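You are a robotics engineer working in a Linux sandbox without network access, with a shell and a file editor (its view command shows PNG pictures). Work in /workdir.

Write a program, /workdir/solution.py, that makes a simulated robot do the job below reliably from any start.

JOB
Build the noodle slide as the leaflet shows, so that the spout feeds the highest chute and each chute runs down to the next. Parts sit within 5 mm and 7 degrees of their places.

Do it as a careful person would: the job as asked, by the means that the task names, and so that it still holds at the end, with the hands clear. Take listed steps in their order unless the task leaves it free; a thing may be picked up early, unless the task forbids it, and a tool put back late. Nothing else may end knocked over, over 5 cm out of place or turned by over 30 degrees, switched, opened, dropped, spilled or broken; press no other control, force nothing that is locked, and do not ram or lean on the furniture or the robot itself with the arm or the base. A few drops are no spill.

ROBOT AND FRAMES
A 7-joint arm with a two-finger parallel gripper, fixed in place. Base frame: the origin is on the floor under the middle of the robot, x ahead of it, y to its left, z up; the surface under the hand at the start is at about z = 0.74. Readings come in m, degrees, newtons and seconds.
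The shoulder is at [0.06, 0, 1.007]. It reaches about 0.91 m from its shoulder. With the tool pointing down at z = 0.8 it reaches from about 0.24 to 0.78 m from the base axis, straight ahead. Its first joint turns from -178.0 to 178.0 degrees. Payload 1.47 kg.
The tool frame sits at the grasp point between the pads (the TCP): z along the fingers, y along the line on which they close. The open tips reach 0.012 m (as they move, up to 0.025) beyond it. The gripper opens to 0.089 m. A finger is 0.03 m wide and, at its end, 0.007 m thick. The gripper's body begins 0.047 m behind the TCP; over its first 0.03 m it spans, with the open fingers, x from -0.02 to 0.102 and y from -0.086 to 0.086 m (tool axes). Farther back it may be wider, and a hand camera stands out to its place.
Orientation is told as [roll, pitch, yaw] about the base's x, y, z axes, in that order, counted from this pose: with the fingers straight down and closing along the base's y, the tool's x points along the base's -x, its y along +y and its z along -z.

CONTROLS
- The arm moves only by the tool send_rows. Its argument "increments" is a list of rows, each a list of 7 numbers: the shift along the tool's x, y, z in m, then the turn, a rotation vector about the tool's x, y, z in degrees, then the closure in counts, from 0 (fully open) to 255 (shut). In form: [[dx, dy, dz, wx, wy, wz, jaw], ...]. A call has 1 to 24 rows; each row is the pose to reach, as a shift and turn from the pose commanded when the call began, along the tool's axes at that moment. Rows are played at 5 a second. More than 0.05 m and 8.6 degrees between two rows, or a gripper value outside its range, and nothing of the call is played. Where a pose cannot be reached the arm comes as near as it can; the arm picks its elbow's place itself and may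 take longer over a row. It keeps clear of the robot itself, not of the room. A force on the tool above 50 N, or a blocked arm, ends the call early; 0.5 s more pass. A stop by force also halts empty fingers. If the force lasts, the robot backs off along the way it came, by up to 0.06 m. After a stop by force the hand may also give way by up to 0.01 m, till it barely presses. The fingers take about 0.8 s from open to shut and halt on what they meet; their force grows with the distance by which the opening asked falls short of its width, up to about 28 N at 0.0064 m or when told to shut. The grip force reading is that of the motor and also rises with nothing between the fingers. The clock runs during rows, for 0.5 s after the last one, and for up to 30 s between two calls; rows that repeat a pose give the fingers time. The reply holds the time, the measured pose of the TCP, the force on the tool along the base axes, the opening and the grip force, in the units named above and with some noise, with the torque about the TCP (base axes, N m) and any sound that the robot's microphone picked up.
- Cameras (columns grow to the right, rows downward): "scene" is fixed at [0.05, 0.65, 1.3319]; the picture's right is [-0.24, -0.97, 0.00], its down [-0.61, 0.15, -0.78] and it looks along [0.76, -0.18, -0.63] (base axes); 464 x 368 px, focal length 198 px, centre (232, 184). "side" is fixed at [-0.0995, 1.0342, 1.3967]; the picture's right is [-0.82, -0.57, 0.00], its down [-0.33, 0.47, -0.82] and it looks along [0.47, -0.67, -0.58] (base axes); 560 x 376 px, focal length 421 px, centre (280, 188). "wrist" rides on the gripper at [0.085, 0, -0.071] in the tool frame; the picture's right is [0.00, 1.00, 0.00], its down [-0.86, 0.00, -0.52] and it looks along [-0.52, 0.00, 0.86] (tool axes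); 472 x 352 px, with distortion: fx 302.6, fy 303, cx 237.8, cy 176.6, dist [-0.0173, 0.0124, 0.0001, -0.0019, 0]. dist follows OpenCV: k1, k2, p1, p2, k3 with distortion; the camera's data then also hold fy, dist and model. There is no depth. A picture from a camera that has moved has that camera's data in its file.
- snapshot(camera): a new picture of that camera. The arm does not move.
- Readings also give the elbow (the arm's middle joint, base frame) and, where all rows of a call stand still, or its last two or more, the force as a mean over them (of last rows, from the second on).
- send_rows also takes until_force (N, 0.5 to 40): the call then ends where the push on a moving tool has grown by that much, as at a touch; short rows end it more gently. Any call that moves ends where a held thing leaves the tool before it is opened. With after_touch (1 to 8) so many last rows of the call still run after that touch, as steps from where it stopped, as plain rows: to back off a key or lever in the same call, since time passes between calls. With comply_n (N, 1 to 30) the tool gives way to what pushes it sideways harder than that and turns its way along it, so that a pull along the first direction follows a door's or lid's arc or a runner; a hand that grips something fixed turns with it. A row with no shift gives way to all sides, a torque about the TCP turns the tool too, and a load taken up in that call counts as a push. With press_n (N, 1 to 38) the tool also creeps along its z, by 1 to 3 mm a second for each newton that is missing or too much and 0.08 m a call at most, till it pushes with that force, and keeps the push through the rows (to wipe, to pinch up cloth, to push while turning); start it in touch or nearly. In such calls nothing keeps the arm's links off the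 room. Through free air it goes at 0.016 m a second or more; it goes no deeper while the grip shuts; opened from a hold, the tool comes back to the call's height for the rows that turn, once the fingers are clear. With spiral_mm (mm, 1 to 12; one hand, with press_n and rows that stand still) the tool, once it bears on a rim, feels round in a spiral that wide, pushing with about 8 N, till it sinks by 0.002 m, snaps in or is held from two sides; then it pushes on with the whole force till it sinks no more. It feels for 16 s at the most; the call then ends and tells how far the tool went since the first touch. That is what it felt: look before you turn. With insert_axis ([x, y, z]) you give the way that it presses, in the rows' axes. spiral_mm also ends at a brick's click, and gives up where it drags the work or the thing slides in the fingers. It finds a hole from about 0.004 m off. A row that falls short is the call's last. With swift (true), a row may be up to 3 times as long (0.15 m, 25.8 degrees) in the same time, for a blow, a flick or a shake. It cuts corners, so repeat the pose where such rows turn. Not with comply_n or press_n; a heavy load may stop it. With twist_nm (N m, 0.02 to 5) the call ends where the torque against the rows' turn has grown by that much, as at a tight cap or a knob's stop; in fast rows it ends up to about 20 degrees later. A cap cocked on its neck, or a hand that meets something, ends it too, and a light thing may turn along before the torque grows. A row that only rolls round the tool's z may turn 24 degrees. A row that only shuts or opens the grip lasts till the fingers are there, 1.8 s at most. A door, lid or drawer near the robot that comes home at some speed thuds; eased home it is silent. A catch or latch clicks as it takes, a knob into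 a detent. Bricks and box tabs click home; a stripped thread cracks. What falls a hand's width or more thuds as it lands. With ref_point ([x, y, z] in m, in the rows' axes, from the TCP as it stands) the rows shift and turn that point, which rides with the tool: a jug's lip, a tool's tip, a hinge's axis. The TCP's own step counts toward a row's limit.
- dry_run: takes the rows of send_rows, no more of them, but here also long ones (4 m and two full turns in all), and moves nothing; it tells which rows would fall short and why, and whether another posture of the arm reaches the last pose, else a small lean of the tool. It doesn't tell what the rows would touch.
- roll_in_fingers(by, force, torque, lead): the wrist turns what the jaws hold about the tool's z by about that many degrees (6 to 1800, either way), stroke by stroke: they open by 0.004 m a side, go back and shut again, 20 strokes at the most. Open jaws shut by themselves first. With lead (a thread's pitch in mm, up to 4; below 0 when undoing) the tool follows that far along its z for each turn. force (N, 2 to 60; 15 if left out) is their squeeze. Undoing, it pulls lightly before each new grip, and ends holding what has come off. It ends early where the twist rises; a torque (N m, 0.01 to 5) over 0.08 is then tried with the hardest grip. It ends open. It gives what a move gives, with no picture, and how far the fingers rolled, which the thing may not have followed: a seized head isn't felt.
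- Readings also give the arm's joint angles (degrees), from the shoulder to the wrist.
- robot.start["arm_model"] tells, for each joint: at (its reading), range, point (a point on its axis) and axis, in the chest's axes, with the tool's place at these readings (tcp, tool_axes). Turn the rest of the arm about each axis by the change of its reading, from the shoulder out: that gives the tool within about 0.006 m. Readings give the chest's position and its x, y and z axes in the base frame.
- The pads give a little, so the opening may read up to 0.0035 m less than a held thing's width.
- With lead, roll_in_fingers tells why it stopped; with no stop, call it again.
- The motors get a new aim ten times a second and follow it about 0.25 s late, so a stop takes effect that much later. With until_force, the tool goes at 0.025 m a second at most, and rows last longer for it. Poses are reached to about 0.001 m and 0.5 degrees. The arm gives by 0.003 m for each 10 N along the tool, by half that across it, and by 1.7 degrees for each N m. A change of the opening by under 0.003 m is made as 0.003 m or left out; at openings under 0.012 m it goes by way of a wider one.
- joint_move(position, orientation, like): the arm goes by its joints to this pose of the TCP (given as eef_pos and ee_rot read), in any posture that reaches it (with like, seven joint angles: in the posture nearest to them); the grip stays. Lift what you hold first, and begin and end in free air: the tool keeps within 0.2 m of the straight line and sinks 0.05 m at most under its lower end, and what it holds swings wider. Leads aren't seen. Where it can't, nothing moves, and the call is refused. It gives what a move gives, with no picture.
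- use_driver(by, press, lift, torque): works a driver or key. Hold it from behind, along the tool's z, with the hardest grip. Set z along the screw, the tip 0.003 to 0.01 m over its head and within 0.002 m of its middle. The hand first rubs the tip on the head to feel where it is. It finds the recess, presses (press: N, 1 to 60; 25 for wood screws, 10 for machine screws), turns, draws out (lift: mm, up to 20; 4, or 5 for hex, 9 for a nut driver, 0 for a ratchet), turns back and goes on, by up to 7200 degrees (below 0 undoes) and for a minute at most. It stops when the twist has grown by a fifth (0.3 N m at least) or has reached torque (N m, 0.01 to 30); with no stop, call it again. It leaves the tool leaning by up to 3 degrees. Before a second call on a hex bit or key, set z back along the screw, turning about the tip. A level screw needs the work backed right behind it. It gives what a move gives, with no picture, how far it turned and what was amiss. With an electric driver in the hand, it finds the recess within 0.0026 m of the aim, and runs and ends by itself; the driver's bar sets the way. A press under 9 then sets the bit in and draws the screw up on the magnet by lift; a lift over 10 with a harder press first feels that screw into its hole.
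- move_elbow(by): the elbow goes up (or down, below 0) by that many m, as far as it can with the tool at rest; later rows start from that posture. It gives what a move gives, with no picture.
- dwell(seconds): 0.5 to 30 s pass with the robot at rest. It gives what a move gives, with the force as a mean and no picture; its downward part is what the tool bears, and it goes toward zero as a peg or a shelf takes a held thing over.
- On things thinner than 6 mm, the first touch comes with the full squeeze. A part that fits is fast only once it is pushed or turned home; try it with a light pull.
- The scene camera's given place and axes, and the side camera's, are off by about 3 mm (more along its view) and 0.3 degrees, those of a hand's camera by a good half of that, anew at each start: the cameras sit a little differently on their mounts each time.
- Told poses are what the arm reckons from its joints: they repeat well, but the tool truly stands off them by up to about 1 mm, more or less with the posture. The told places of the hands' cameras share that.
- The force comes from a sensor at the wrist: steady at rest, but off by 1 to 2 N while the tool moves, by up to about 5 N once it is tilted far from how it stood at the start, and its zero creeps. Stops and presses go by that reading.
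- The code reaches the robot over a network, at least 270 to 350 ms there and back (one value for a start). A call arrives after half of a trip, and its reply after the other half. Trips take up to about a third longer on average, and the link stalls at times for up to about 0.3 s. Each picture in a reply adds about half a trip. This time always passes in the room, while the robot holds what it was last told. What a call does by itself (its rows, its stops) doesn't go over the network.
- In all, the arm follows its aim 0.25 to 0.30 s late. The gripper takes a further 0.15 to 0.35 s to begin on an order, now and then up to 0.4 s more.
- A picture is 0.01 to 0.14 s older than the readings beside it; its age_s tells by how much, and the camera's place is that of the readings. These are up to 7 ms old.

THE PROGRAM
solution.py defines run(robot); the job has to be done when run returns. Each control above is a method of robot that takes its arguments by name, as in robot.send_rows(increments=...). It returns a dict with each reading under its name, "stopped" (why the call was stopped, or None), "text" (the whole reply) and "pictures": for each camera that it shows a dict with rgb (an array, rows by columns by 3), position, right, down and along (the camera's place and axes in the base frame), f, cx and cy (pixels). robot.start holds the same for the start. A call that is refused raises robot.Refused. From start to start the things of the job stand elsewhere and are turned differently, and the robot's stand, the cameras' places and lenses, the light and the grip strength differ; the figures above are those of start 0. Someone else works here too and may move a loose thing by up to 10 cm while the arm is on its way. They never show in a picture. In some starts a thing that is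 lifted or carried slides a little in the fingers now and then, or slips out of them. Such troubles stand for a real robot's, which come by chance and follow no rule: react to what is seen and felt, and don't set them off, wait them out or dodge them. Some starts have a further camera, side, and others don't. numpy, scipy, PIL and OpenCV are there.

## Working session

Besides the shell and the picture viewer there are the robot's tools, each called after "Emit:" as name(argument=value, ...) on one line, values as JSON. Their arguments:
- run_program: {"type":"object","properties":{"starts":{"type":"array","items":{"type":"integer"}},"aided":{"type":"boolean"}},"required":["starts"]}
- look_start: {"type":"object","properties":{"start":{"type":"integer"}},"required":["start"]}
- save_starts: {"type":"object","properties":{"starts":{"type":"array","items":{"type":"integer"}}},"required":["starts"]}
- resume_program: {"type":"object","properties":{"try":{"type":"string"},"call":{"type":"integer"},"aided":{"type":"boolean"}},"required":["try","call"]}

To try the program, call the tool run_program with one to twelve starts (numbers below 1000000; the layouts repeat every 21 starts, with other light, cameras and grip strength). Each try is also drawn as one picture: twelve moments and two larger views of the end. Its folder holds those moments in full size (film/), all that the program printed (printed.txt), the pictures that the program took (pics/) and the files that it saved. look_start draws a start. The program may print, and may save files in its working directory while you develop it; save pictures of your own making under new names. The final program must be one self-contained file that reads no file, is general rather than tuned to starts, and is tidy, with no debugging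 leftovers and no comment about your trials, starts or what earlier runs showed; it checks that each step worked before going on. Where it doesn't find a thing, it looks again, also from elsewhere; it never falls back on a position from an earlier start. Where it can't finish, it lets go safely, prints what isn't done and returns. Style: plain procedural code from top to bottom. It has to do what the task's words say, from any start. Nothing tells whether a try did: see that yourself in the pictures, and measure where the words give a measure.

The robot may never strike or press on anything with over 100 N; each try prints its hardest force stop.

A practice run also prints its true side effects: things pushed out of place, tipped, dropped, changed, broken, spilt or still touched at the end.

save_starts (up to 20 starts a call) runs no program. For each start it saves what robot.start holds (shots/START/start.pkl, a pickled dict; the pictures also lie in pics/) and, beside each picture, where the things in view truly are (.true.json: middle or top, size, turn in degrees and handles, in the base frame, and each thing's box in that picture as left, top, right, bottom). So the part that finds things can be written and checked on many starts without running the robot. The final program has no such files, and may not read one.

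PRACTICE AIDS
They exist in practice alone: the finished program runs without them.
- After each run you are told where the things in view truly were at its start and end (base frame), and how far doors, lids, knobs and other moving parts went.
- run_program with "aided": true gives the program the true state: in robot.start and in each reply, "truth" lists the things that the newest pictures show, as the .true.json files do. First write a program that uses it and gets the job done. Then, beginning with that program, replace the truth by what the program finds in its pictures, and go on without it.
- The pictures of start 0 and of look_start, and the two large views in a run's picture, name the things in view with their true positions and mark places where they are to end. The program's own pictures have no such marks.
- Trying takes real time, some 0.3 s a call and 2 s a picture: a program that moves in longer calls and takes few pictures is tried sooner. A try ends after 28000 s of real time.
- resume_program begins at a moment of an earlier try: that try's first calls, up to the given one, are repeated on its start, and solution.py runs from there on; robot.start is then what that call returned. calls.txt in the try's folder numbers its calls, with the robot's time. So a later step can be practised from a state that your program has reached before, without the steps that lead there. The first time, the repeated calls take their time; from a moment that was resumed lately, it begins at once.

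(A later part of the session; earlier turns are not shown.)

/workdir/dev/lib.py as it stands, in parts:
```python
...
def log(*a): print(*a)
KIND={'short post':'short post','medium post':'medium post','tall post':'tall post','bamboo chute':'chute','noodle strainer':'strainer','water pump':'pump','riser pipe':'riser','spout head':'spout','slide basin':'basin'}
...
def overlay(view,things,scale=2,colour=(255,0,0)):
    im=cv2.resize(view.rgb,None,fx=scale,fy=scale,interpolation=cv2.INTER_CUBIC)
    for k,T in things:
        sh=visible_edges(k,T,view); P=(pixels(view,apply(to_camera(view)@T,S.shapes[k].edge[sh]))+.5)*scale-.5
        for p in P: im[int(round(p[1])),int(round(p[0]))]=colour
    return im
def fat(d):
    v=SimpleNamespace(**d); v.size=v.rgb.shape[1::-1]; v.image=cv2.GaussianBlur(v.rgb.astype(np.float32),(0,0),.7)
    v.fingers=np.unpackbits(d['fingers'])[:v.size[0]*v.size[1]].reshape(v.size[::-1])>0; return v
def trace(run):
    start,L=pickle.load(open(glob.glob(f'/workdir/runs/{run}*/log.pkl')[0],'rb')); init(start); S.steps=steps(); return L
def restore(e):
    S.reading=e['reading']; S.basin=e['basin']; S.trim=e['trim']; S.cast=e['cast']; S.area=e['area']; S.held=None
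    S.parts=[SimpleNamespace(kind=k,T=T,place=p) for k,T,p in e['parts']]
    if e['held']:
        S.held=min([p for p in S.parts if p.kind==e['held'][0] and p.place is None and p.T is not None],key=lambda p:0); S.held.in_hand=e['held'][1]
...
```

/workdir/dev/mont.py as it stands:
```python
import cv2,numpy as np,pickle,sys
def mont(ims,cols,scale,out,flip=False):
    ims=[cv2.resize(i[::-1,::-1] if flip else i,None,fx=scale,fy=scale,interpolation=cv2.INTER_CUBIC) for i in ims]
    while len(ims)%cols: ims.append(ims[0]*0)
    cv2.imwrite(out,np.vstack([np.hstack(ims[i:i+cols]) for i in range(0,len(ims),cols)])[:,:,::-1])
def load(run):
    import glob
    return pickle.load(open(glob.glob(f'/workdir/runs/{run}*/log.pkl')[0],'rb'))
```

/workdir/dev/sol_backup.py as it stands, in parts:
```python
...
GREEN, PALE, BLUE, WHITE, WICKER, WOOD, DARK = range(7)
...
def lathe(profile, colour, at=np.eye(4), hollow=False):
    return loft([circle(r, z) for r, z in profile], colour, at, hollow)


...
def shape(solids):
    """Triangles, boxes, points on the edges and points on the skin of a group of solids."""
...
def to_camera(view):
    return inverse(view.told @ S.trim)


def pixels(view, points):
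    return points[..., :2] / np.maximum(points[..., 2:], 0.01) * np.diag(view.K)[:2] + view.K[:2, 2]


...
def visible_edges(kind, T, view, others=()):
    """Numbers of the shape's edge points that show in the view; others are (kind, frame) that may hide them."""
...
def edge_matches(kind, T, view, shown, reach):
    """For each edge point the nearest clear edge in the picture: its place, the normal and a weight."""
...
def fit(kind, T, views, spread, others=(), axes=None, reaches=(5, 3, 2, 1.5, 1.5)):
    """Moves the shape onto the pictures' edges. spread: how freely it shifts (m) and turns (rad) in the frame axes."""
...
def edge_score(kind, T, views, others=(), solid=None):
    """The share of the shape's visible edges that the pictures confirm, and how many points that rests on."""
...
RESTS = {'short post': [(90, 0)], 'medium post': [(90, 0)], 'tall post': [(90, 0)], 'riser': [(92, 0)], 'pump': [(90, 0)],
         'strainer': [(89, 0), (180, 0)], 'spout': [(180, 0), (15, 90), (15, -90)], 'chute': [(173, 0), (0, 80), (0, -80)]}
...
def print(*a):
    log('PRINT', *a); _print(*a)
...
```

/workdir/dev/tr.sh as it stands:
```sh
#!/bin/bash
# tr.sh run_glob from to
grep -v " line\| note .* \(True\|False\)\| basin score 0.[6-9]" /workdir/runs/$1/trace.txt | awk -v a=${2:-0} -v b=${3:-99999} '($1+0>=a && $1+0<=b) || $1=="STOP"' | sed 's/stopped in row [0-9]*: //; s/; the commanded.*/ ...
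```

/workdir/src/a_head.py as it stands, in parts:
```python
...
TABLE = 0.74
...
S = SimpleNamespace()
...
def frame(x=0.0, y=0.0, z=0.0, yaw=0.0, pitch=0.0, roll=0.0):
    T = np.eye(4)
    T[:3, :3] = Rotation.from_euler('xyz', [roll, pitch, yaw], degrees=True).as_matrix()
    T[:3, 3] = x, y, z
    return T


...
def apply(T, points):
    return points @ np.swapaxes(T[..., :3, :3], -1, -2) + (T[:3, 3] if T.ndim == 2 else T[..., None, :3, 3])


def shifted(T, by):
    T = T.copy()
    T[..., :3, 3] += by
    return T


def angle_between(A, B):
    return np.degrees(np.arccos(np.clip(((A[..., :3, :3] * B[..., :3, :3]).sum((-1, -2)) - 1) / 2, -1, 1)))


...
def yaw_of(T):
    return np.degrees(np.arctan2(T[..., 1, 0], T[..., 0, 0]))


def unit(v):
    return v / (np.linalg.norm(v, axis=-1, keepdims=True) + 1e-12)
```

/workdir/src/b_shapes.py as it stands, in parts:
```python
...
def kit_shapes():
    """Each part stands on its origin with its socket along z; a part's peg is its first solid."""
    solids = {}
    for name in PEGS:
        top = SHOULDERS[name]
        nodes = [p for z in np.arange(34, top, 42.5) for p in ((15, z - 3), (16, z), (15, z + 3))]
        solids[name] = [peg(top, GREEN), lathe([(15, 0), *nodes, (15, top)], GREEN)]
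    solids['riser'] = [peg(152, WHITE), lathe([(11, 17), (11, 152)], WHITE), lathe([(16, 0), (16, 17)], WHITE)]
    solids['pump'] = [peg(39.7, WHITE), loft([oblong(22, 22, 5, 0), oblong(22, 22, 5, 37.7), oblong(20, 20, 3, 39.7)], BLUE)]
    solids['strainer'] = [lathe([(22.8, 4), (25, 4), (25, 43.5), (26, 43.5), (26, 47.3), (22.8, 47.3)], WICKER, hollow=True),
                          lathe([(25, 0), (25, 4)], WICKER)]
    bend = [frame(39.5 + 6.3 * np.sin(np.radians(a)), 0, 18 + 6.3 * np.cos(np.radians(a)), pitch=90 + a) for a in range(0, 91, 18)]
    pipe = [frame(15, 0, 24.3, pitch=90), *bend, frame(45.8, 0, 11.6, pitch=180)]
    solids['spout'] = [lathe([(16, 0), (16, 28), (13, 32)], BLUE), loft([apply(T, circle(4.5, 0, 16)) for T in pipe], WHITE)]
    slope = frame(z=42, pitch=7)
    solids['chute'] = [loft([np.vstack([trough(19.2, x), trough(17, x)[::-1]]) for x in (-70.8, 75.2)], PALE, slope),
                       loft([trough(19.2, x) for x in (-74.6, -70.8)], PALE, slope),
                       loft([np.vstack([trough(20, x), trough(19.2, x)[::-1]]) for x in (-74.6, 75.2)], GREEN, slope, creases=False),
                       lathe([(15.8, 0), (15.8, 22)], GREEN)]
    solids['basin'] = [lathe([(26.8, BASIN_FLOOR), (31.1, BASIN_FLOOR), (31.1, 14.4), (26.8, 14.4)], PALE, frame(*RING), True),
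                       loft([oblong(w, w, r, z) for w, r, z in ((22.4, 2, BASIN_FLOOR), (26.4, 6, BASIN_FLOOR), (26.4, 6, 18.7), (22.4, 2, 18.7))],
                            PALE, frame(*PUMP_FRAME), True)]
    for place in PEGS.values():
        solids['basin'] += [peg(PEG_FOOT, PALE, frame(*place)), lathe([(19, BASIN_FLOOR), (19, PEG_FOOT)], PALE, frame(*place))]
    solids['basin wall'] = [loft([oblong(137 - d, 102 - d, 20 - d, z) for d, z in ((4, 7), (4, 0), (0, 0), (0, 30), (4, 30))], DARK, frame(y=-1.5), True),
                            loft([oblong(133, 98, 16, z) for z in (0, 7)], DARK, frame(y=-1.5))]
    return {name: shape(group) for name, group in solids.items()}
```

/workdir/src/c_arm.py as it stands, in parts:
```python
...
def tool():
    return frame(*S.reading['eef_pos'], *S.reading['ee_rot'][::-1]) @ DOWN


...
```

```bash
cd /workdir && for s in 0 2 8 17; do echo "--- $s"; dev/tr.sh 017_start$s | grep -v " check .* 0.[5-9]\| basin \[\|STOP send_rows it sank\| stock\| near 0.[6-9]\| held 0.[6-9]\|hand 0.[6-9]. slid [0-2]\.\| put 0.[6-9]" | cut -c1-72 | paste -sd'|' | sed 's/| /|/g; s/it sank and bears again,or is held from two sides/ok/g'; done
```

```text
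--- 0
 81 survey|81 == strainer seat price 0.6 grip 0.0|102 held 0.48 w 51.2/51.9 err [3,0,-1] yaw -31|110 hand 0.45 slid 0.6 err [2,1,0] yaw -31|114 gap 4.4|117 spiral ok|117 gap -1.4|123 == pump seat price 5.8 grip 4.9|148 gap 0.8|154 == short post seat price 1.3 grip 0.0|169 held 0.57 w 30.5/31.8 err [-1,0,1] yaw -1|180 gap 12.1|185 spiral ok|185 gap 0.5|191 == medium post seat price 0.1 grip 0.0|216 hand 0.56 slid 1.3 err [0,2,2] yaw 1 tilt 1/0|220 gap 0.9|226 == tall post seat price 0.2 grip 0.0|246 hand 0.57 slid 0.6 err [0,2,2] yaw -0|251 gap 1.5|257 put 0.56 err [1,4,3] yaw -1 tilt 1/0|257 PRINT the tall post did not stay in its place|282 == chute on the short post seat price 2.0 grip 0.2|305 hand 0.76 slid 3.7 err [0,3,2] yaw -0|314 gap 1.5|320 == chute on the medium post seat price 3.5 grip 2.2|345 hand 0.31 slid 59.7 err [-1,5,22] yaw -9 tilt 29/0|353 hand 0.50 slid 62.0 err [-3,-1,-3] yaw -1 tilt 28/29|360 hand 0.65 slid 6.8 err [-3,1,3] yaw -0 tilt 1/1|370 gap 12.5|378 spiral ok|378 gap 1.4|384 put 0.50 err [-4,2,1] yaw 1|384 PRINT no way to take the chute|413 == strainer seat price 4.5 grip 2.2|424 near 0.59 err [0,0,2] yaw -23 tilt 4/0|431 held 0.55 w 52.5/51.8 err [0,1,3] yaw -23 tilt 4/1|435 hand 0.58 slid 0.8 err [-1,0,2] yaw -23 tilt 0/3|439 gap 5.9|442 spiral ok|442 gap 0.9|448 == chute on the tall post move price 17.8 grip 7.0|461 held 0.44 w 30.7/33.9 err [-2,4,-1] yaw 168 tilt 4/9|474 hand 0.41 slid 3.4 err [-3,1,-1] yaw 168 tilt 0/9|482 gap 0.6|488 put 0.43 err [-4,1,0] yaw 169|488 == chute on the tall post seat price 0.3 grip 0.0|493 near 0.21 err [-5,-1,0] yaw 173|493 note chute None|493 PRINT the chute is not where it was|519 == chute on the tall post seat price 1.2 grip 0.0|548 hand 0.67 slid 5.1 err [-2,2,1] yaw 0 tilt 1/2|558 gap -0.5|564 ==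 riser seat price 4.4 grip 0.2|573 near 0.50 err [1,2,0] yaw 16|598 gap 13.1|615 spiral None|615 gap 11.5|623 gap 12.7|639 spiral ok|639 gap 1.0|645 == spout seat price 4.8 grip 2.3|678 gap 0.9|708 PRINT the noodle slide is built|708 end
--- 2
 11 basin score 0.16 161|56 basin score 0.51 4013|56 survey|56 == strainer seat price 0.7 grip 0.0|90 gap 0.3|96 == pump seat price 4.4 grip 4.2|122 gap 8.9|135 spiral None|135 gap 1.1|142 put 0.42 err [9,11,1] yaw -1|142 note pump None|142 PRINT the pump did not stay in its place|169 basin score 0.42 4096|169 == pump seat price 4.2 grip 4.2|187 basin score 0.42 559|191 gap 14.0|199 spiral ok|199 gap 1.5|205 PRINT the pump did not stay in its place|233 check tall post 0.48|233 == short post seat price 1.5 grip 0.2|258 gap 0.4|263 == medium post seat price 0.0 grip 0.0|290 gap 0.3|296 == tall post seat price 0.2 grip 0.0|305 near 0.59 err [0,1,0] yaw -1|313 held 0.56 w 30.8/31.9 err [-1,1,2] yaw -3 tilt 0/1|324 gap 0.7|330 == chute on the short post seat price 0.4 grip 0.0|359 gap 14.3|365 spiral ok|365 gap 0.7|371 == chute on the medium post seat price 1.0 grip 0.0|392 hand 0.60 slid 3.1 err [0,-1,2] yaw 1 tilt 1/0|402 gap 1.5|408 == chute on the tall post seat price 3.4 grip 1.6|438 gap -0.5|444 == riser seat price 2.1 grip 0.0|451 near 0.51 err [-1,1,0] yaw 31|458 held 0.56 w 22.0/21.9 err [0,1,2] yaw 29 tilt 0/1|476 gap 14.6|494 spiral None|494 gap 13.5|501 gap 14.1|518 spiral None|518 gap 13.4|526 gap 13.5|544 spiral None|544 gap 12.7|546 hand 0.58 slid 2.6 err [0,1,2] yaw 11 tilt 1/2|552 gap 14.3|569 spiral None|569 gap 13.5|578 gap 1.4|584 == spout seat price 2.5 grip 0.8|601 PRINT the fingers missed the spout|624 == spout seat price 2.5 grip 0.8|639 PRINT the fingers missed the spout|663 == spout seat price 2.5 grip 0.8|680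 PRINT the fingers missed the spout|683 PRINT not done: spout|683 end
--- 8
 54 basin score 0.51 4517|54 survey|54 == strainer seat price 2.0 grip 0.2|70 near 0.58 err [1,-1,0] yaw -1|78 held 0.53 w 50.8/51.8 err [1,-3,-1] yaw -3|86 hand 0.49 slid 1.7 err [-1,0,0] yaw -2|90 gap 5.8|93 spiral ok|93 gap -0.4|99 == pump seat price 4.2 grip 4.2|126 gap 0.7|133 == short post seat price 0.9 grip 0.0|155 hand 0.58 slid 0.7 err [-1,1,1] yaw -1|159 gap 12.0|163 spiral ok|163 gap 0.8|169 == medium post seat price 0.3 grip 0.2|194 gap 1.2|200 == tall post seat price 0.0 grip 0.0|209 near 0.59 err [2,1,0] yaw -2|228 gap 12.5|238 spiral ok|238 gap 0.8|244 == chute on the short post seat price 0.8 grip 0.5|271 gap 14.3|274 spiral ok|274 gap 0.5|280 == chute on the medium post seat price 0.5 grip 0.2|301 hand 0.64 slid 3.8 err [-1,0,1] yaw -1 tilt 1/3|306 gap 2.4|312 == chute on the tall post seat price 2.1 grip 0.2|320 near 0.48 err [-1,1,0] yaw 179|328 held 0.32 w 39.7/39.9 err [0,0,0] yaw -180|336 hand 0.35 slid 1.1 err [1,-1,-1] yaw -179 tilt 1/4|341 gap -0.6|347 put 0.46 err [1,1,1] yaw -179 tilt 1/0|347 == riser seat price 2.3 grip 0.0|374 hand 0.57 slid 10.5 err [1,-2,8] yaw 1 tilt 4/0|379 hand 0.56 slid 2.0 err [1,0,10] yaw 1 tilt 1/4|384 gap 9.8|401 spiral None|401 gap 9.0|403 hand 0.72 slid 8.9 err [1,1,2] yaw 2 tilt 1/1|411 gap 15.4|417 spiral ok|417 gap 4.6|423 == spout seat price 3.4 grip 1.0|448 gap 10.2|467 spiral None|467 gap 0.2|497 check tall post 0.43|497 note tall post None|497 PRINT no way to take the tall post|525 check tall post 0.38|525 note tall post None|613 PRINT no tall post in sight|718 PRINT no tall post in sight|744 PRINT no way to take the tall post|770 basin score 0.58 2153|770 check tall post 0.39|770 note tall post None|844 PRINT no tall post in sight|844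 PRINT not done: tall post,chute on the tall post|844 end
--- 17
 12 basin score 0.22 366|15 basin score 0.20 936|66 basin score 0.56 4549|105 survey|105 == strainer seat price 0.7 grip 0.0|141 gap 5.1|144 spiral ok|144 gap -0.6|151 == pump seat price 6.2 grip 4.9|178 gap 1.5|185 == short post seat price 1.0 grip 0.0|213 gap 11.5|217 spiral ok|217 gap 0.3|223 == medium post seat price 0.2 grip 0.0|253 gap -0.5|259 == tall post seat price 0.3 grip 0.2|290 gap 1.2|296 == chute on the short post seat price 1.0 grip 0.2|334 gap -0.1|340 == chute on the medium post seat price 8.0 grip 4.5|374 gap 0.1|380 PRINT no chute in sight|406 PRINT no way to take the chute|433 check chute 0.34|433 note chute None|433 == tall post seat price 1.2 grip 0.2|458 gap 0.2|465 == chute on the tall post seat price 5.2 grip 2.2|480 held 0.59 w 38.5/39.5 err [-2,3,-2] yaw -177 tilt 8/0|495 gap 12.7|513 spiral None|513 gap 13.1|514 hand 0.67 slid 4.7 err [-2,-3,0] yaw -179 tilt 1/9|517 hand 0.87 slid 4.9 err [-3,-2,1] yaw -179 tilt 3/11|523 gap 14.8|540 spiral None|540 gap 15.0|549 gap 16.7|566 spiral None|566 gap 17.0|576 gap 16.7|593 spiral None|593 gap 16.9|598 hand 0.63 slid 3.2 err [-3,-3,1] yaw 179 tilt 2/14|602 gap 15.8|620 spiral None|620 gap 16.0|622 hand 0.87 slid 3.4 err [-4,-2,0] yaw 180 tilt 2/15|622 PRINT the chute does not go in|632 gap 3.1|638 put 0.44 err [-12,-7,0] yaw -178|666 check chute 0.49|666 == strainer seat price 4.4 grip 2.2|693 gap 2.2|699 == chute on the tall post seat price 2.5 grip 1.7|707 near 0.46 err [-10,-5,0] yaw -177|715 held 0.27 w 39.5/40.7 err [-9,-6,2] yaw -174 tilt 0/2|721 hand 0.31 slid 1.0 err [-8,-8,3] yaw -175 tilt 1/3|725 gap 15.4|743 spiral None|743 gap 15.9|745 hand 0.31 slid 0.7 err [-8,-7,3] yaw -175 tilt 0/3|747 hand 0.31 slid 1.2 err [-7,-7,2] yaw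 -175 tilt 0/3|751 gap 17.8|768 spiral None|768 gap 18.0|770 hand 0.30 slid 0.6 err [-7,-6,4] yaw -174 tilt 0/4|772 hand 0.28 slid 0.3 err [-8,-6,5] yaw -174 tilt 0/4|776 gap 17.5|793 spiral None|793 gap 17.8|795 hand 0.28 slid 0.8 err [-6,-8,4] yaw -174 tilt 0/4|798 hand 0.30 slid 0.7 err [-7,-6,4] yaw -174 tilt 1/4|802 gap 17.0|819 spiral None|819 gap 17.3|821 hand 0.29 slid 0.7 err [-8,-5,4] yaw -174 tilt 0/3|823 hand 0.31 slid 0.8 err [-9,-7,4] yaw -174 tilt 0/3|828 gap 17.0|845 spiral None|845 gap 17.5|847 hand 0.29 slid 1.7 err [-7,-8,5] yaw -174 tilt 1/3|850 hand 0.29 slid 0.7 err [-9,-7,5] yaw -175 tilt 0/2|854 gap 18.1|855 hand 0.31 slid 0.9 err [-10,-5,6] yaw -175 tilt 0/2|855 PRINT the chute does not go in|862 hand 0.26 slid 1.2 err [-10,-3,5] yaw -175 tilt 0/2|866 gap 6.1|872 put 0.45 err [-9,-5,0] yaw -174|899 == strainer seat price 4.4 grip 2.2|921 hand 0.59 slid 1.2 err [4,0,3] yaw 27 tilt 0/5|925 gap 8.4|939 spiral ok|939 gap 2.5|945 == chute on the tall post seat price 2.4 grip 1.7|955 near 0.45 err [-11,-5,0] yaw -177|962 held 0.28 w 39.3/40.7 err [-11,-5,4] yaw -175 tilt 0/2|969 hand 0.32 slid 2.3 err [-10,-7,6] yaw -175 tilt 0/2|973 gap 19.1|975 hand 0.36 slid 0.8 err [-10,-7,6] yaw -175 tilt 0/2|977 hand 0.34 slid 0.9 err [-10,-6,7] yaw -175 tilt 0/2|981 gap 19.1|983 hand 0.34 slid 1.4 err [-10,-6,6] yaw -175 tilt 1/2|985 hand 0.36 slid 0.8 err [-9,-6,6] yaw -175 tilt 0/3|989 gap 19.3|991 hand 0.37 slid 0.7 err [-9,-7,6] yaw -176 tilt 0/3|993 hand 0.37 slid 1.1 err [-9,-6,7] yaw -175 tilt 1/2|997 gap 19.9|999 hand 0.39 slid 0.7 err [-10,-5,6] yaw -176 tilt 0/3|1001 hand 0.35 slid 1.7 err [-10,-6,7] yaw -176 tilt 1/3|1005 gap 19.8|1007 hand 0.35 slid 1.3 err [-8,-8,6] yaw -176 tilt 1/4|1009 hand 0.35 slid 1.3 err [-10,-6,6] yaw -176 tilt 1/4|1013 gap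 20.5|1015 hand 0.41 slid 0.8 err [-10,-3,7] yaw -176 tilt 0/4|1015 PRINT the chute does not go in|1021 hand 0.26 slid 0.6 err [-10,-2,7] yaw -176 tilt 0/3|1025 gap 7.2|1032 put 0.35 err [-9,-4,0] yaw -178|1032 note chute None|1035 PRINT not done: chute on the tall post,riser,spout|1035 end
```

```bash
cd /workdir && cat > dev/t15.py <<'E'
from lib import *
rows=[]
for run in sorted(glob.glob('/workdir/runs/'+sys.argv[1]+'*')):
    L=trace(os.path.basename(run)); last=None
    for i,e in enumerate(L):
        w=e['txt'].split()
        if w[1]=='gap' and e['held']:
            restore(e); T=tool()@e['held'][1]; st=[s for s in S.steps if s.kind==e['held'][0]]
            pl=min([p for s in st for p in s.places],key=lambda p:np.linalg.norm((S.basin@p-T)[:3,3])+angle_between(S.basin@p,T)/1e3)
            d=T[:3,3]-(S.basin@pl)[:3,3]
            if np.linalg.norm(d)>.03: continue
            y=tool()[:3,1]*[1,1,0]; y=unit(y); x=np.cross(y,[0,0,-1]); 
            if float(w[2])<3.5: rows.append((e['held'][0],run[-2:],'S' if 'spiral' in L[i-1]['txt'] else '-',round(d@x*1e3,1),round(d@y*1e3,1)))
for k in RESTS: print(k,[r[2:] for r in rows if r[0]==k])
E
cd dev && python t15.py 017 | sed "s/np.float64//g; s/'//g; s/(\([-0-9.]*\))/\1/g"
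cat > t16.py <<'E'
from lib import *
ims=[]
for run,kind,ts in (('017_start2','riser',('451','458')),('017_start0','riser',('573',)),('017_start8','strainer',('78',)),('017_start2','spout',None)):
    L=trace(run); n=0
    for e in L:
        w=e['txt'].split()
        if e['kind']==kind and e['view'] and (w[0] in ts if ts else n<2):
            restore(e); v=fat(e['view']); im=overlay(v,[(kind,e['T'])],3); n+=1
            c=(pixels(v,apply(to_camera(v)@e['T'],np.array([0,0,.14 if kind=='riser' else .025])))*3).astype(int); c=np.clip(c,[220,220],[1416-220,1056-220])
            ims.append(im[c[1]-220:c[1]+220,c[0]-220:c[0]+220]); print(e['txt'])
mont(ims,3,1,'/workdir/v/m.png')
E
python t16.py
```

```text
short post [(S, -1.7, 0.2), (S, 3.6, -5.3), (S, -1.4, -0.4), (-, -0.0, -0.1), (S, -1.3, 0.1), (S, -4.3, 3.7)]
medium post [(-, -0.1, -0.1), (S, -4.4, 0.8), (-, -0.4, 0.3), (-, -0.0, 0.0), (-, 0.3, 0.3)]
tall post [(-, 0.3, 0.5), (-, 0.6, -0.4), (-, 0.5, -0.0), (-, 0.3, 0.7), (S, 2.9, 0.6)]
riser [(S, 2.9, 1.7), (-, 0.4, 0.5)]
pump [(-, -0.5, 0.1), (-, 0.7, 0.7), (-, 0.4, -0.9), (S, 1.7, 11.3), (S, 1.1, 5.1), (-, 0.3, 0.7), (-, 0.3, -0.2)]
strainer [(S, -0.8, -1.2), (S, 0.7, 0.2), (-, 0.4, 0.0), (S, -0.7, -0.1), (-, 1.2, 0.0), (S, 1.4, -0.3), (-, -0.3, 0.5), (S, -0.5, 1.6), (S, 1.7, 7.8), (S, -0.9, 0.2)]
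spout [(-, 0.9, 0.6), (S, 0.5, -4.7)]
chute [(-, 0.1, -0.5), (S, -0.2, 0.4), (-, -0.7, -0.3), (-, 0.1, 0.2), (-, 0.3, 0.1), (S, 1.1, -4.0), (-, 0.8, 0.2), (-, 0.3, 0.5), (S, 2.0, 0.2), (-, 0.7, 0.1), (-, -0.0, 1.3)]
 451 near 0.51 err [-1, 1, 0] yaw 31 tilt 0/0
 458 held 0.56 w 22.0/21.9 err [0, 1, 2] yaw 29 tilt 0/1
 573 near 0.50 err [1, 2, 0] yaw 16 tilt 0/0
  78 held 0.53 w 50.8/51.8 err [1, -3, -1] yaw -3 tilt 0/0
 592 near 0.85 err [-1, 1, 1] yaw -1 tilt 0/0
 630 near 0.64 err [-7, -6, 1] yaw -28 tilt 0/0
```

View /workdir/v/m.png

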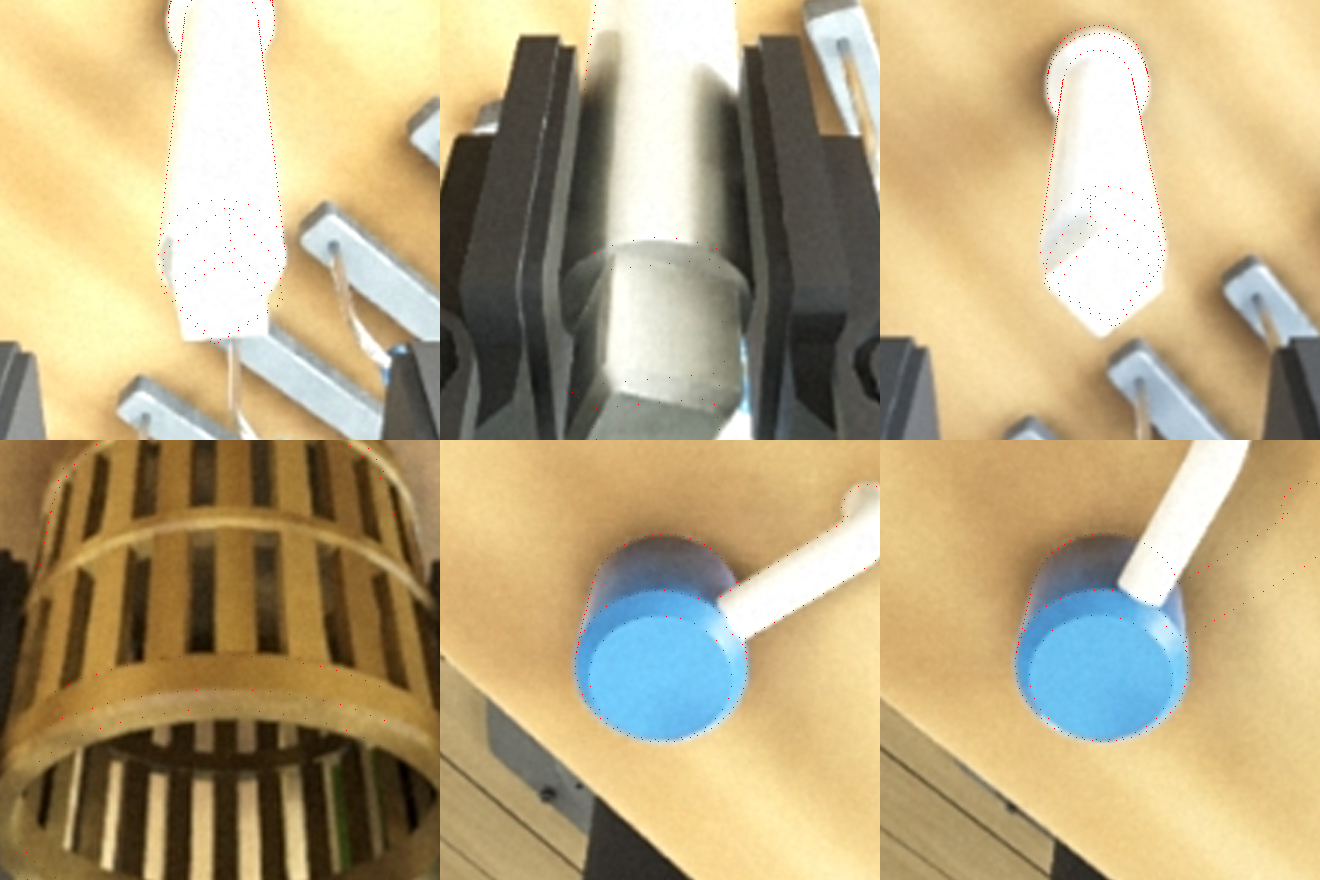

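```bash
cd /workdir && cat >> dev/lib.py <<'E'
MID={'short post': (0, 0, .032), 'medium post': (0, 0, .0535), 'tall post': (0, 0, .075), 'riser': (0, 0, .083), 'pump': (0, 0, .027), 'strainer': (0, 0, .024), 'spout': (.018, 0, .016), 'chute': (0, 0, .026)}
def true_T(e,kind,near):
    c=[t for t in e['truth'] if KIND.get(t['name'])==kind]
    if not c: return None,None
    t=min(c,key=lambda t:np.linalg.norm(t['centre']-apply(near,np.array(MID[kind]))))
    return frame(*t['centre'],t['yaw'])@frame(*-np.array(MID[kind])),t['tilt']
def errs(kind,T,G):
    per=360 if kind in('chute','spout') else 90
    return ((apply(T,np.array(MID[kind]))-apply(G,np.array(MID[kind])))*1e3).round(1), 0 if kind=='strainer' else round((yaw_of(T)-yaw_of(G)+per/2)%per-per/2)
def entries(pat,tags,kinds=None):
    for run in sorted(r for p in pat.split(',') for r in glob.glob('/workdir/runs/'+p+'*') if os.path.exists(r+'/log.pkl')):
        for e in trace(os.path.basename(run)+'/../'+os.path.basename(run)):
            w=e['txt'].split()
            if w[1] in tags and (kinds is None or e['kind'] in kinds):
                restore(e); e['id']=os.path.basename(run).replace('_start','s')+'@'+w[0]; yield e
E
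sed -i "s#def trace(run):#def trace(run):\n    run=run.split('/')[0]#; s#glob.glob(f'/workdir/runs/{run}\*/log.pkl')\[0\]#sorted(glob.glob(f'/workdir/runs/{run}*/log.pkl'),key=len)[0]#" dev/lib.py
cat > dev/t17.py <<'E'
from lib import *
ims=[]
for e in entries('014,017',('near','held'),('riser',)):
    v=fat(e['view']); G,tilt=true_T(e,'riser',e['T'])
    T=fit('riser',G,[v],[.004,.004,.003,.005,.005,0],reaches=(5,3,2,1.5)); print(e['id'],errs('riser',T,G),'%.2f %.2f'%(edge_score('riser',T,[v])[0],edge_score('riser',T,[v],solid=0)[0]))
    im=overlay(v,[('riser',T)],5); c=(pixels(v,apply(to_camera(v)@T,np.array([0,0,.155])))*5).astype(int); c=np.clip(c,[170,170],[2360-170,1760-170])
    ims.append(im[c[1]-170:c[1]+170,c[0]-170:c[0]+170])
mont(ims,4,1,'/workdir/v/m.png')
E
cd dev; python t17.py
```

```text
014s10@361 (array([ 0.3, -1.4,  1.6]), 0) 0.72 0.63
014s10@368 (array([-0.2, -1.1,  1.4]), 0) 0.66 0.45
014s10@467 (array([ 1.8, -1. ,  2.1]), 0) 0.68 0.64
014s10@474 (array([ 1.3, -1.1, -0.3]), 0) 0.67 0.51
017s0@573 (array([0.9, 1.6, 4.2]), 0) 0.57 0.29
017s0@581 (array([0.7, 2.1, 2.6]), 0) 0.59 0.38
017s2@451 (array([0.2, 1.1, 3.5]), 0) 0.60 0.39
017s2@458 (array([-0.4,  0.7,  0.1]), 0) 0.51 0.41
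017s8@356 (array([1.3, 0.9, 2.1]), 0) 0.66 0.52
017s8@362 (array([0.9, 1. , 1.8]), 0) 0.65 0.66
```

View /workdir/v/m.png

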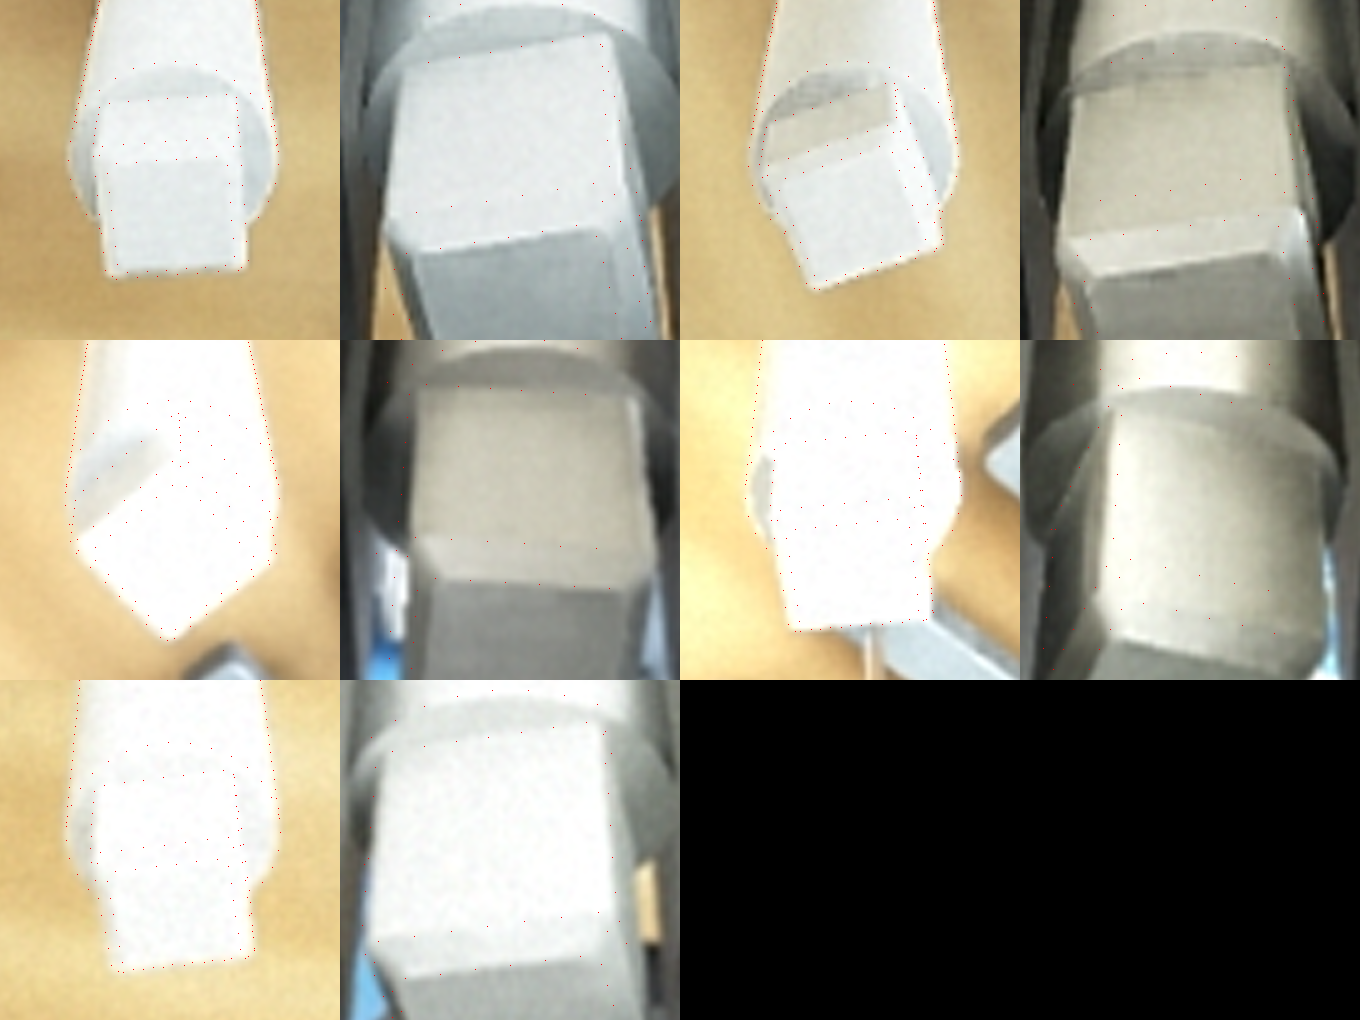

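```bash
cd /workdir && cat > dev/t18.py <<'E'
from lib import *
from scipy.optimize import least_squares
# radial/height residual per ring edge class, with pose z fixed by table and per-run z offset
kinds=sys.argv[1].split(',')
D=[]
for e in entries('014,017',('near','held'),kinds):
    k=e['kind']; G,tilt=true_T(e,k,e['T'])
    if G is None or tilt or abs(G[2,3]-TABLE)>.002 or np.linalg.norm(errs(k,e['T'],G)[0])>5: continue
    G[2,3]=TABLE; v=fat(e['view']); T=fit(k,G,[v],[.004,.004,.002,0,0,.02],reaches=(5,3,2,1.5))
    D.append((e['id'],e['txt'].split()[1],k,v,T,S.trim))
for k in kinds:
    m=S.shapes[k]; acc={}
    for id,tag,kk,v,T,trim in D:
        if kk!=k: continue
        S.trim=trim; sh=visible_edges(k,T,v); sp,ac,w=edge_matches(k,T,v,sh,3); M=to_camera(v)@T; P=m.edge[sh]; p0=pixels(v,apply(M,P))
        miss=((sp-p0)*ac).sum(1); rad=unit(P*[1,1,0])
        jr=((pixels(v,apply(M,P+1e-3*rad))-p0)*ac).sum(1); jz=((pixels(v,apply(M,P+[0,0,1e-3]))-p0)*ac).sum(1)
        for i in range(len(sh)):
            vert=abs(m.along[sh[i],2])>.7; key=(int(m.solid[sh[i]]),'side' if vert else round(P[i,2]*1e3,1),round(np.hypot(*P[i,:2])*1e3) if m.solid[sh[i]] or k=='strainer' else 0)
            acc.setdefault(key,[]).append((miss[i],jr[i],jz[i],w[i]))
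    print(k,'z err',[ (tag[0],round((T[2,3]-TABLE)*1e3,1)) for id,tag,kk,v,T,_ in D if kk==k])
    for key in sorted(acc,key=str):
        a=np.array(acc[key])
        if len(a)<60: continue
        r=least_squares(lambda x:np.r_[(a[:,0]-a[:,1:3]@x)*a[:,3],.5*x],[0,0],loss='cauchy',f_scale=.5)
        print('  ',key,len(a),'w %.2f dr %.2f dz %.2f  mad %.2f'%(a[:,3].mean(),*r.x,np.median(abs(a[:,0]-a[:,1:3]@r.x))))
E
cd dev; python t18.py "short post,tall post,strainer,riser,spout" | sed "s/np.float64//g; s/'//g; s/(\([-0-9.]*\))/\1/g"
```

```text
short post z err [(n, 1.5), (h, 0.6), (n, 1.8), (h, 1.1), (n, 2.7), (h, 1.2), (n, 2.1), (h, -1.1), (n, 1.3), (h, 0.2), (n, 1.4), (h, 0.6), (n, 0.8), (h, 0.3)]
   (0, side, 0) 240 w 0.88 dr -0.19 dz 0.00  mad 0.58
   (0, 50.0, 0) 189 w 0.74 dr -0.22 dz -0.28  mad 0.53
   (0, 62.5, 0) 335 w 0.84 dr 0.05 dz -0.01  mad 0.30
   (0, 64.0, 0) 321 w 0.81 dr -0.09 dz 0.18  mad 0.35
   (1, side, 15) 373 w 0.90 dr 0.56 dz 1.80  mad 0.57
   (1, 0.0, 15) 197 w 0.85 dr 1.09 dz 1.53  mad 0.56
   (1, 34.0, 16) 365 w 0.77 dr 0.21 dz 0.39  mad 0.28
   (1, 50.0, 15) 268 w 0.87 dr 0.01 dz 0.07  mad 0.38
tall post z err [(n, 2.6), (h, 1.7), (n, 2.8), (h, 2.1), (n, 1.5), (n, 2.2), (n, 1.9)]
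   (0, side, 0) 120 w 0.89 dr -0.27 dz 0.00  mad 0.51
   (0, 136.0, 0) 97 w 0.87 dr -0.10 dz -0.05  mad 0.34
   (0, 148.5, 0) 174 w 0.87 dr 0.03 dz -0.09  mad 0.44
   (0, 150.0, 0) 159 w 0.86 dr -0.14 dz 0.11  mad 0.49
   (1, side, 15) 560 w 0.93 dr 0.32 dz 1.37  mad 0.50
   (1, 0.0, 15) 99 w 0.86 dr 0.71 dz 0.29  mad 0.30
   (1, 119.0, 16) 209 w 0.84 dr 0.23 dz 0.28  mad 0.25
   (1, 136.0, 15) 161 w 0.94 dr -0.07 dz 0.11  mad 0.30
   (1, 34.0, 16) 248 w 0.83 dr 0.22 dz 1.07  mad 0.36
   (1, 76.5, 16) 248 w 0.84 dr 0.20 dz 0.81  mad 0.31
strainer z err [(n, -2.3), (h, -1.3), (n, -3.7), (h, -0.4), (n, 2.6), (h, 0.3), (n, -3.1), (h, -1.1), (n, 0.6), (h, -0.9), (n, 1.8), (h, 0.5), (n, -3.5), (h, -1.3), (n, -0.6), (h, 0.5)]
   (0, side, 25) 346 w 0.94 dr -0.05 dz 0.00  mad 0.54
   (0, 4.0, 23) 276 w 0.78 dr 1.97 dz -2.47  mad 1.17
   (0, 4.0, 25) 418 w 0.94 dr -0.01 dz -0.08  mad 0.58
   (0, 43.5, 26) 498 w 0.83 dr -0.08 dz -0.12  mad 0.94
   (0, 47.3, 23) 874 w 0.83 dr -0.12 dz 0.27  mad 0.88
   (0, 47.3, 26) 1217 w 0.89 dr -0.04 dz -0.01  mad 0.63
   (1, side, 25) 64 w 0.95 dr -0.03 dz 0.00  mad 0.49
   (1, 0.0, 25) 418 w 0.89 dr -0.23 dz 0.09  mad 0.87
   (1, 4.0, 25) 418 w 0.94 dr -0.01 dz -0.08  mad 0.58
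riser z err [(n, 1.4), (n, 1.9), (h, -1.2), (n, 2.7), (h, 2.3), (n, 2.7), (n, 1.8), (h, 1.8)]
   (0, side, 0) 114 w 0.81 dr -0.14 dz 0.00  mad 0.50
   (0, 152.0, 0) 91 w 0.55 dr 0.00 dz -0.05  mad 0.55
   (0, 164.5, 0) 184 w 0.75 dr 0.08 dz -0.02  mad 0.38
   (0, 166.0, 0) 169 w 0.70 dr 0.12 dz 0.13  mad 0.97
   (1, side, 11) 949 w 0.84 dr 0.14 dz 0.00  mad 0.19
   (1, 152.0, 11) 140 w 0.75 dr -0.10 dz 0.45  mad 0.72
   (1, 17.0, 11) 116 w 0.44 dr -0.62 dz 2.25  mad 0.54
   (2, side, 16) 128 w 0.99 dr 0.12 dz 0.00  mad 0.18
   (2, 0.0, 16) 216 w 0.98 dr -0.06 dz 1.12  mad 0.24
   (2, 17.0, 16) 363 w 0.93 dr 0.31 dz -1.43  mad 0.33
spout z err [(n, 1.4), (h, 1.0), (n, 1.2), (n, 0.7), (h, 0.7)]
   (0, side, 0) 94 w 0.96 dr 0.11 dz -0.18  mad 0.17
   (0, 0.0, 0) 120 w 0.94 dr -0.13 dz 0.03  mad 0.22
   (0, 28.0, 0) 219 w 0.96 dr 0.08 dz -0.11  mad 0.16
   (0, 32.0, 0) 146 w 0.86 dr 0.02 dz 0.04  mad 0.16
```

```bash
cd /workdir && sed -i 's/((15, z - 3), (16, z), (15, z + 3))/((15.4, z - 3), (16.3, z), (15.4, z + 3))/; s/lathe(\[(15, 0), \*nodes, (15, top)\], GREEN)/lathe([(15.4, 0), *nodes, (15.3, top)], GREEN)/; s/lathe(\[(11, 17), (11, 152)\], WHITE), lathe(\[(16, 0), (16, 17)\], WHITE)/lathe([(11.1, 15.5), (11.1, 152)], WHITE), lathe([(16.1, 0), (16.1, 15.5)], WHITE)/' src/b_shapes.py && cat > dev/t19.py <<'E'
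from lib import *
ims=[]
for e in entries('014,017_start1,017_start9',('near','held'),('strainer',)):
    v=fat(e['view']); G,tilt=true_T(e,'strainer',e['T']); G[2,3]=TABLE
    T=fit('strainer',G,[v],[.002,.002,0,0,0,0],reaches=(3,2,1.5))
    k=4 if 'near' in e['txt'] else 3
    im=overlay(v,[('strainer',T)],k); c=(pixels(v,apply(to_camera(v)@T,np.array([0,0,.028])))*k).astype(int); c=np.clip(c,[330,330],[472*k-330,352*k-330])
    ims.append(im[c[1]-330:c[1]+330,c[0]-330:c[0]+330])
mont(ims[:2]+ims[-2:],2,1,'/workdir/v/m.png')
E
cd dev; python t19.py
```

```text
(no output)
```

View /workdir/v/m.png

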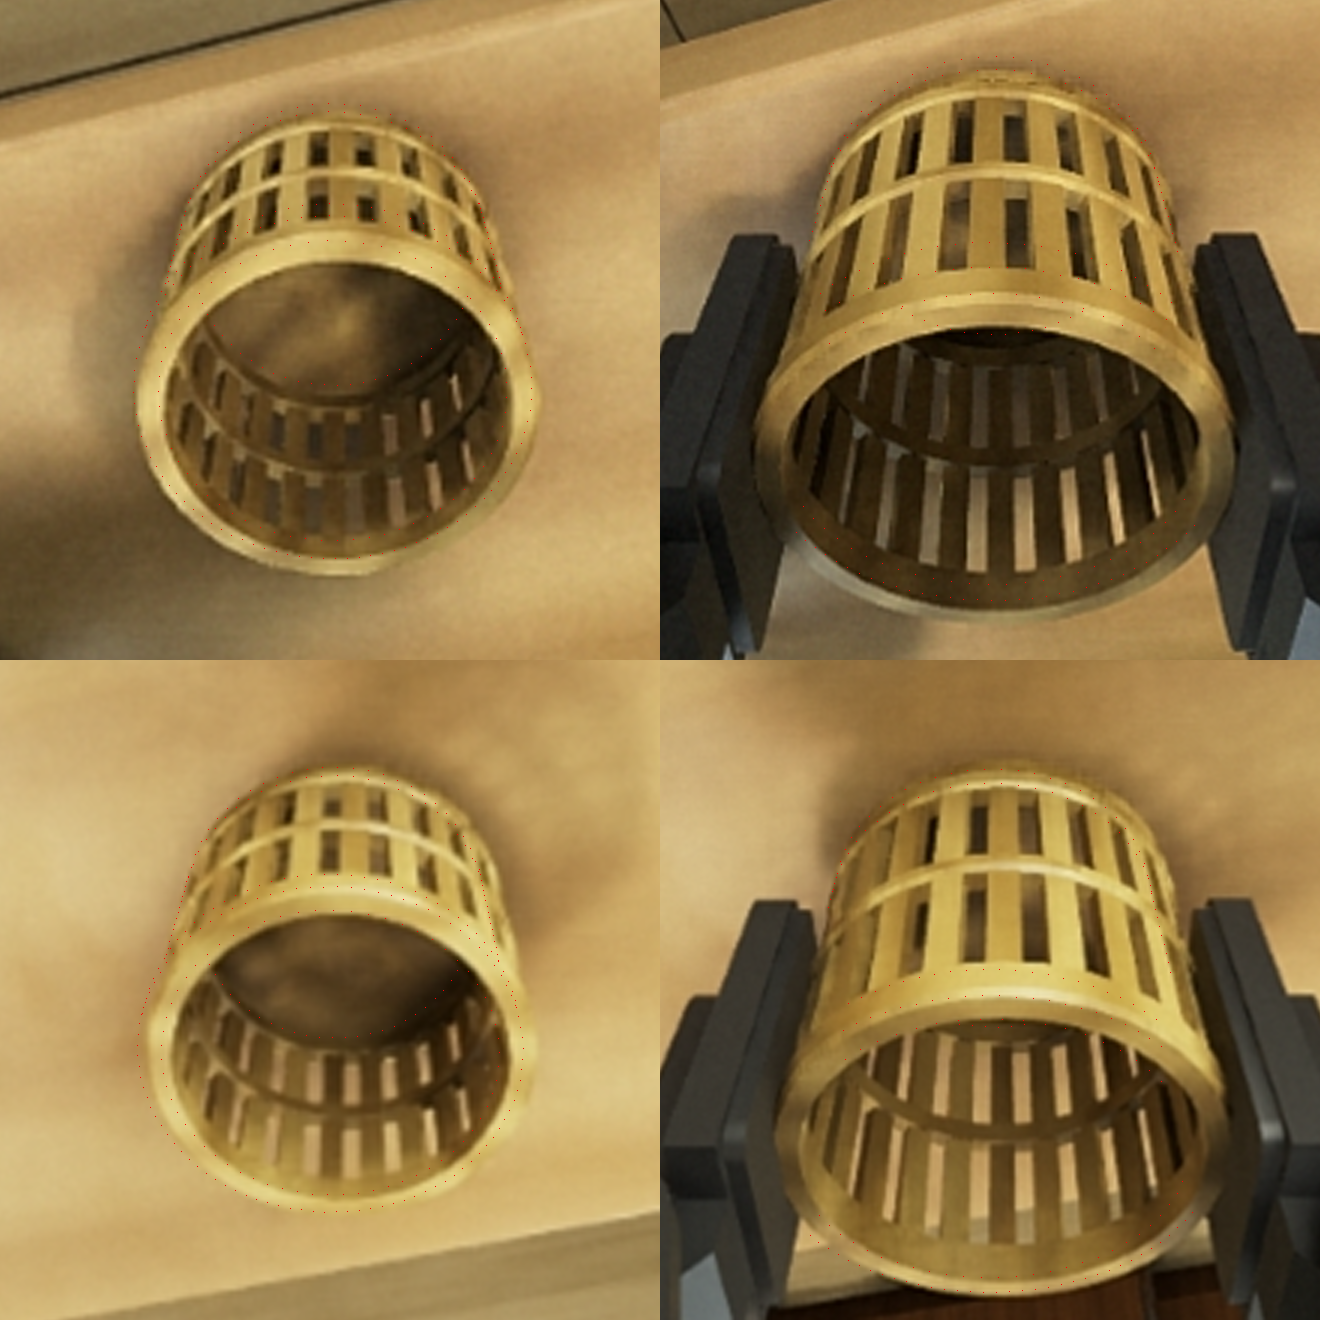

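```bash
cd /workdir && cat > dev/t20.py <<'E'
from lib import *
D=[]
for e in entries('014,017',('near','held'),('strainer',)):
    G,tilt=true_T(e,'strainer',e['T'])
    if tilt or abs(G[2,3]-TABLE)>.002: continue
    G[2,3]=TABLE+.0008; D.append([fat(e['view']),G,S.trim])
def make(p):
    ri,ro,top,ch,rim,rb,b0,b1,r,f,ci,rf=p
    return shape([lathe([(ri,rim),(ro,rim),(ro,top-ch),(ro-ch,top),(ri+ci,top),(ri,top-ci)],WICKER,hollow=True),lathe([(ri,f),(r,f),(r,rim),(ri,rim)],WICKER,hollow=True,),
                  lathe([(ri,b0),(rb,b0),(rb,b1),(ri,b1)],WICKER,hollow=True),lathe([(rf,0),(rf,f)],WICKER)])
def ev(p,refit=False):
    S.shapes['strainer']=make(p); sc=[]
    for d in D:
        S.trim=d[2]
        if refit: z=d[1][2,3]; d[1]=fit('strainer',d[1],[d[0]],[.002,.002,0,0,0,0],reaches=(4,3,2,1.5))
        sc.append(edge_score('strainer',d[1],[d[0]])[0])
    return np.mean(sc)
p=np.array([22.4,26,47.8,1,42,25.4,22.5,25.5,24.6,6,.5,25])
for it in range(4):
    best=ev(p,True)
    for i in range(len(p)):
        for d in ((-2,-1,-.5,.5,1,2) if i in(4,6,7,9) else (-.6,-.3,.3,.6)):
            q=p.copy(); q[i]+=d*(1 if it<2 else .5)
            if q[3]<.2 or q[10]<.1 or q[7]-q[6]<1.5: continue
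            s=ev(q)
            if s>best: best,p=s,q
    print(p,round(best,3),flush=True)
for d in D:
    S.trim=d[2]; ev(p); S.trim=d[2]; T=fit('strainer',shifted(d[1],[.002,-.002,0]),[d[0]],[.004,.004,.003,0,0,0],reaches=(9,6,3,2,1.5)); print(((T-d[1])[:3,3]*1e3).round(1),end=' ')
E
cd dev; time python t20.py
```

```text
[22.7 26.3 48.1  1.  42.5 25.1 24.  25.5 24.9  6.   0.2 25. ] 0.474
[22.7 26.3 48.1  0.7 43.  25.1 24.  26.  24.9  6.   0.2 25. ] 0.555
[22.7  26.3  48.1   0.7  43.25 25.1  24.   26.75 24.9   6.25  0.2  25.  ] 0.596
[22.7  26.3  48.1   0.7  43.25 25.55 24.   26.75 24.9   6.5   0.2  24.55] 0.63
[ 3.8 -2.6 -6.3] [ 3.  -0.7 -1.4] [ 4.9 -2.8 -7.3] [ 2.4 -1.  -1.4] [ 2.3 -4.6 -7.2] [ 0.7 -1.7 -0.9] [-0. -0.  0.] [ 0.1 -0.1  0.1] [ 2.2 -3.1 -4.6] [2.6 0.1 0.6] [ 0.7 -4.2 -4.8] [ 1.3 -3.2 -1.6] [-0.4  0.1 -0.8] [ 0.2 -2.4 -0.2] [-0.2  0.1 -0.4] [-0. -0. -0.] 
real	0m31.655s
user	0m31.665s
sys	0m0.152s
```

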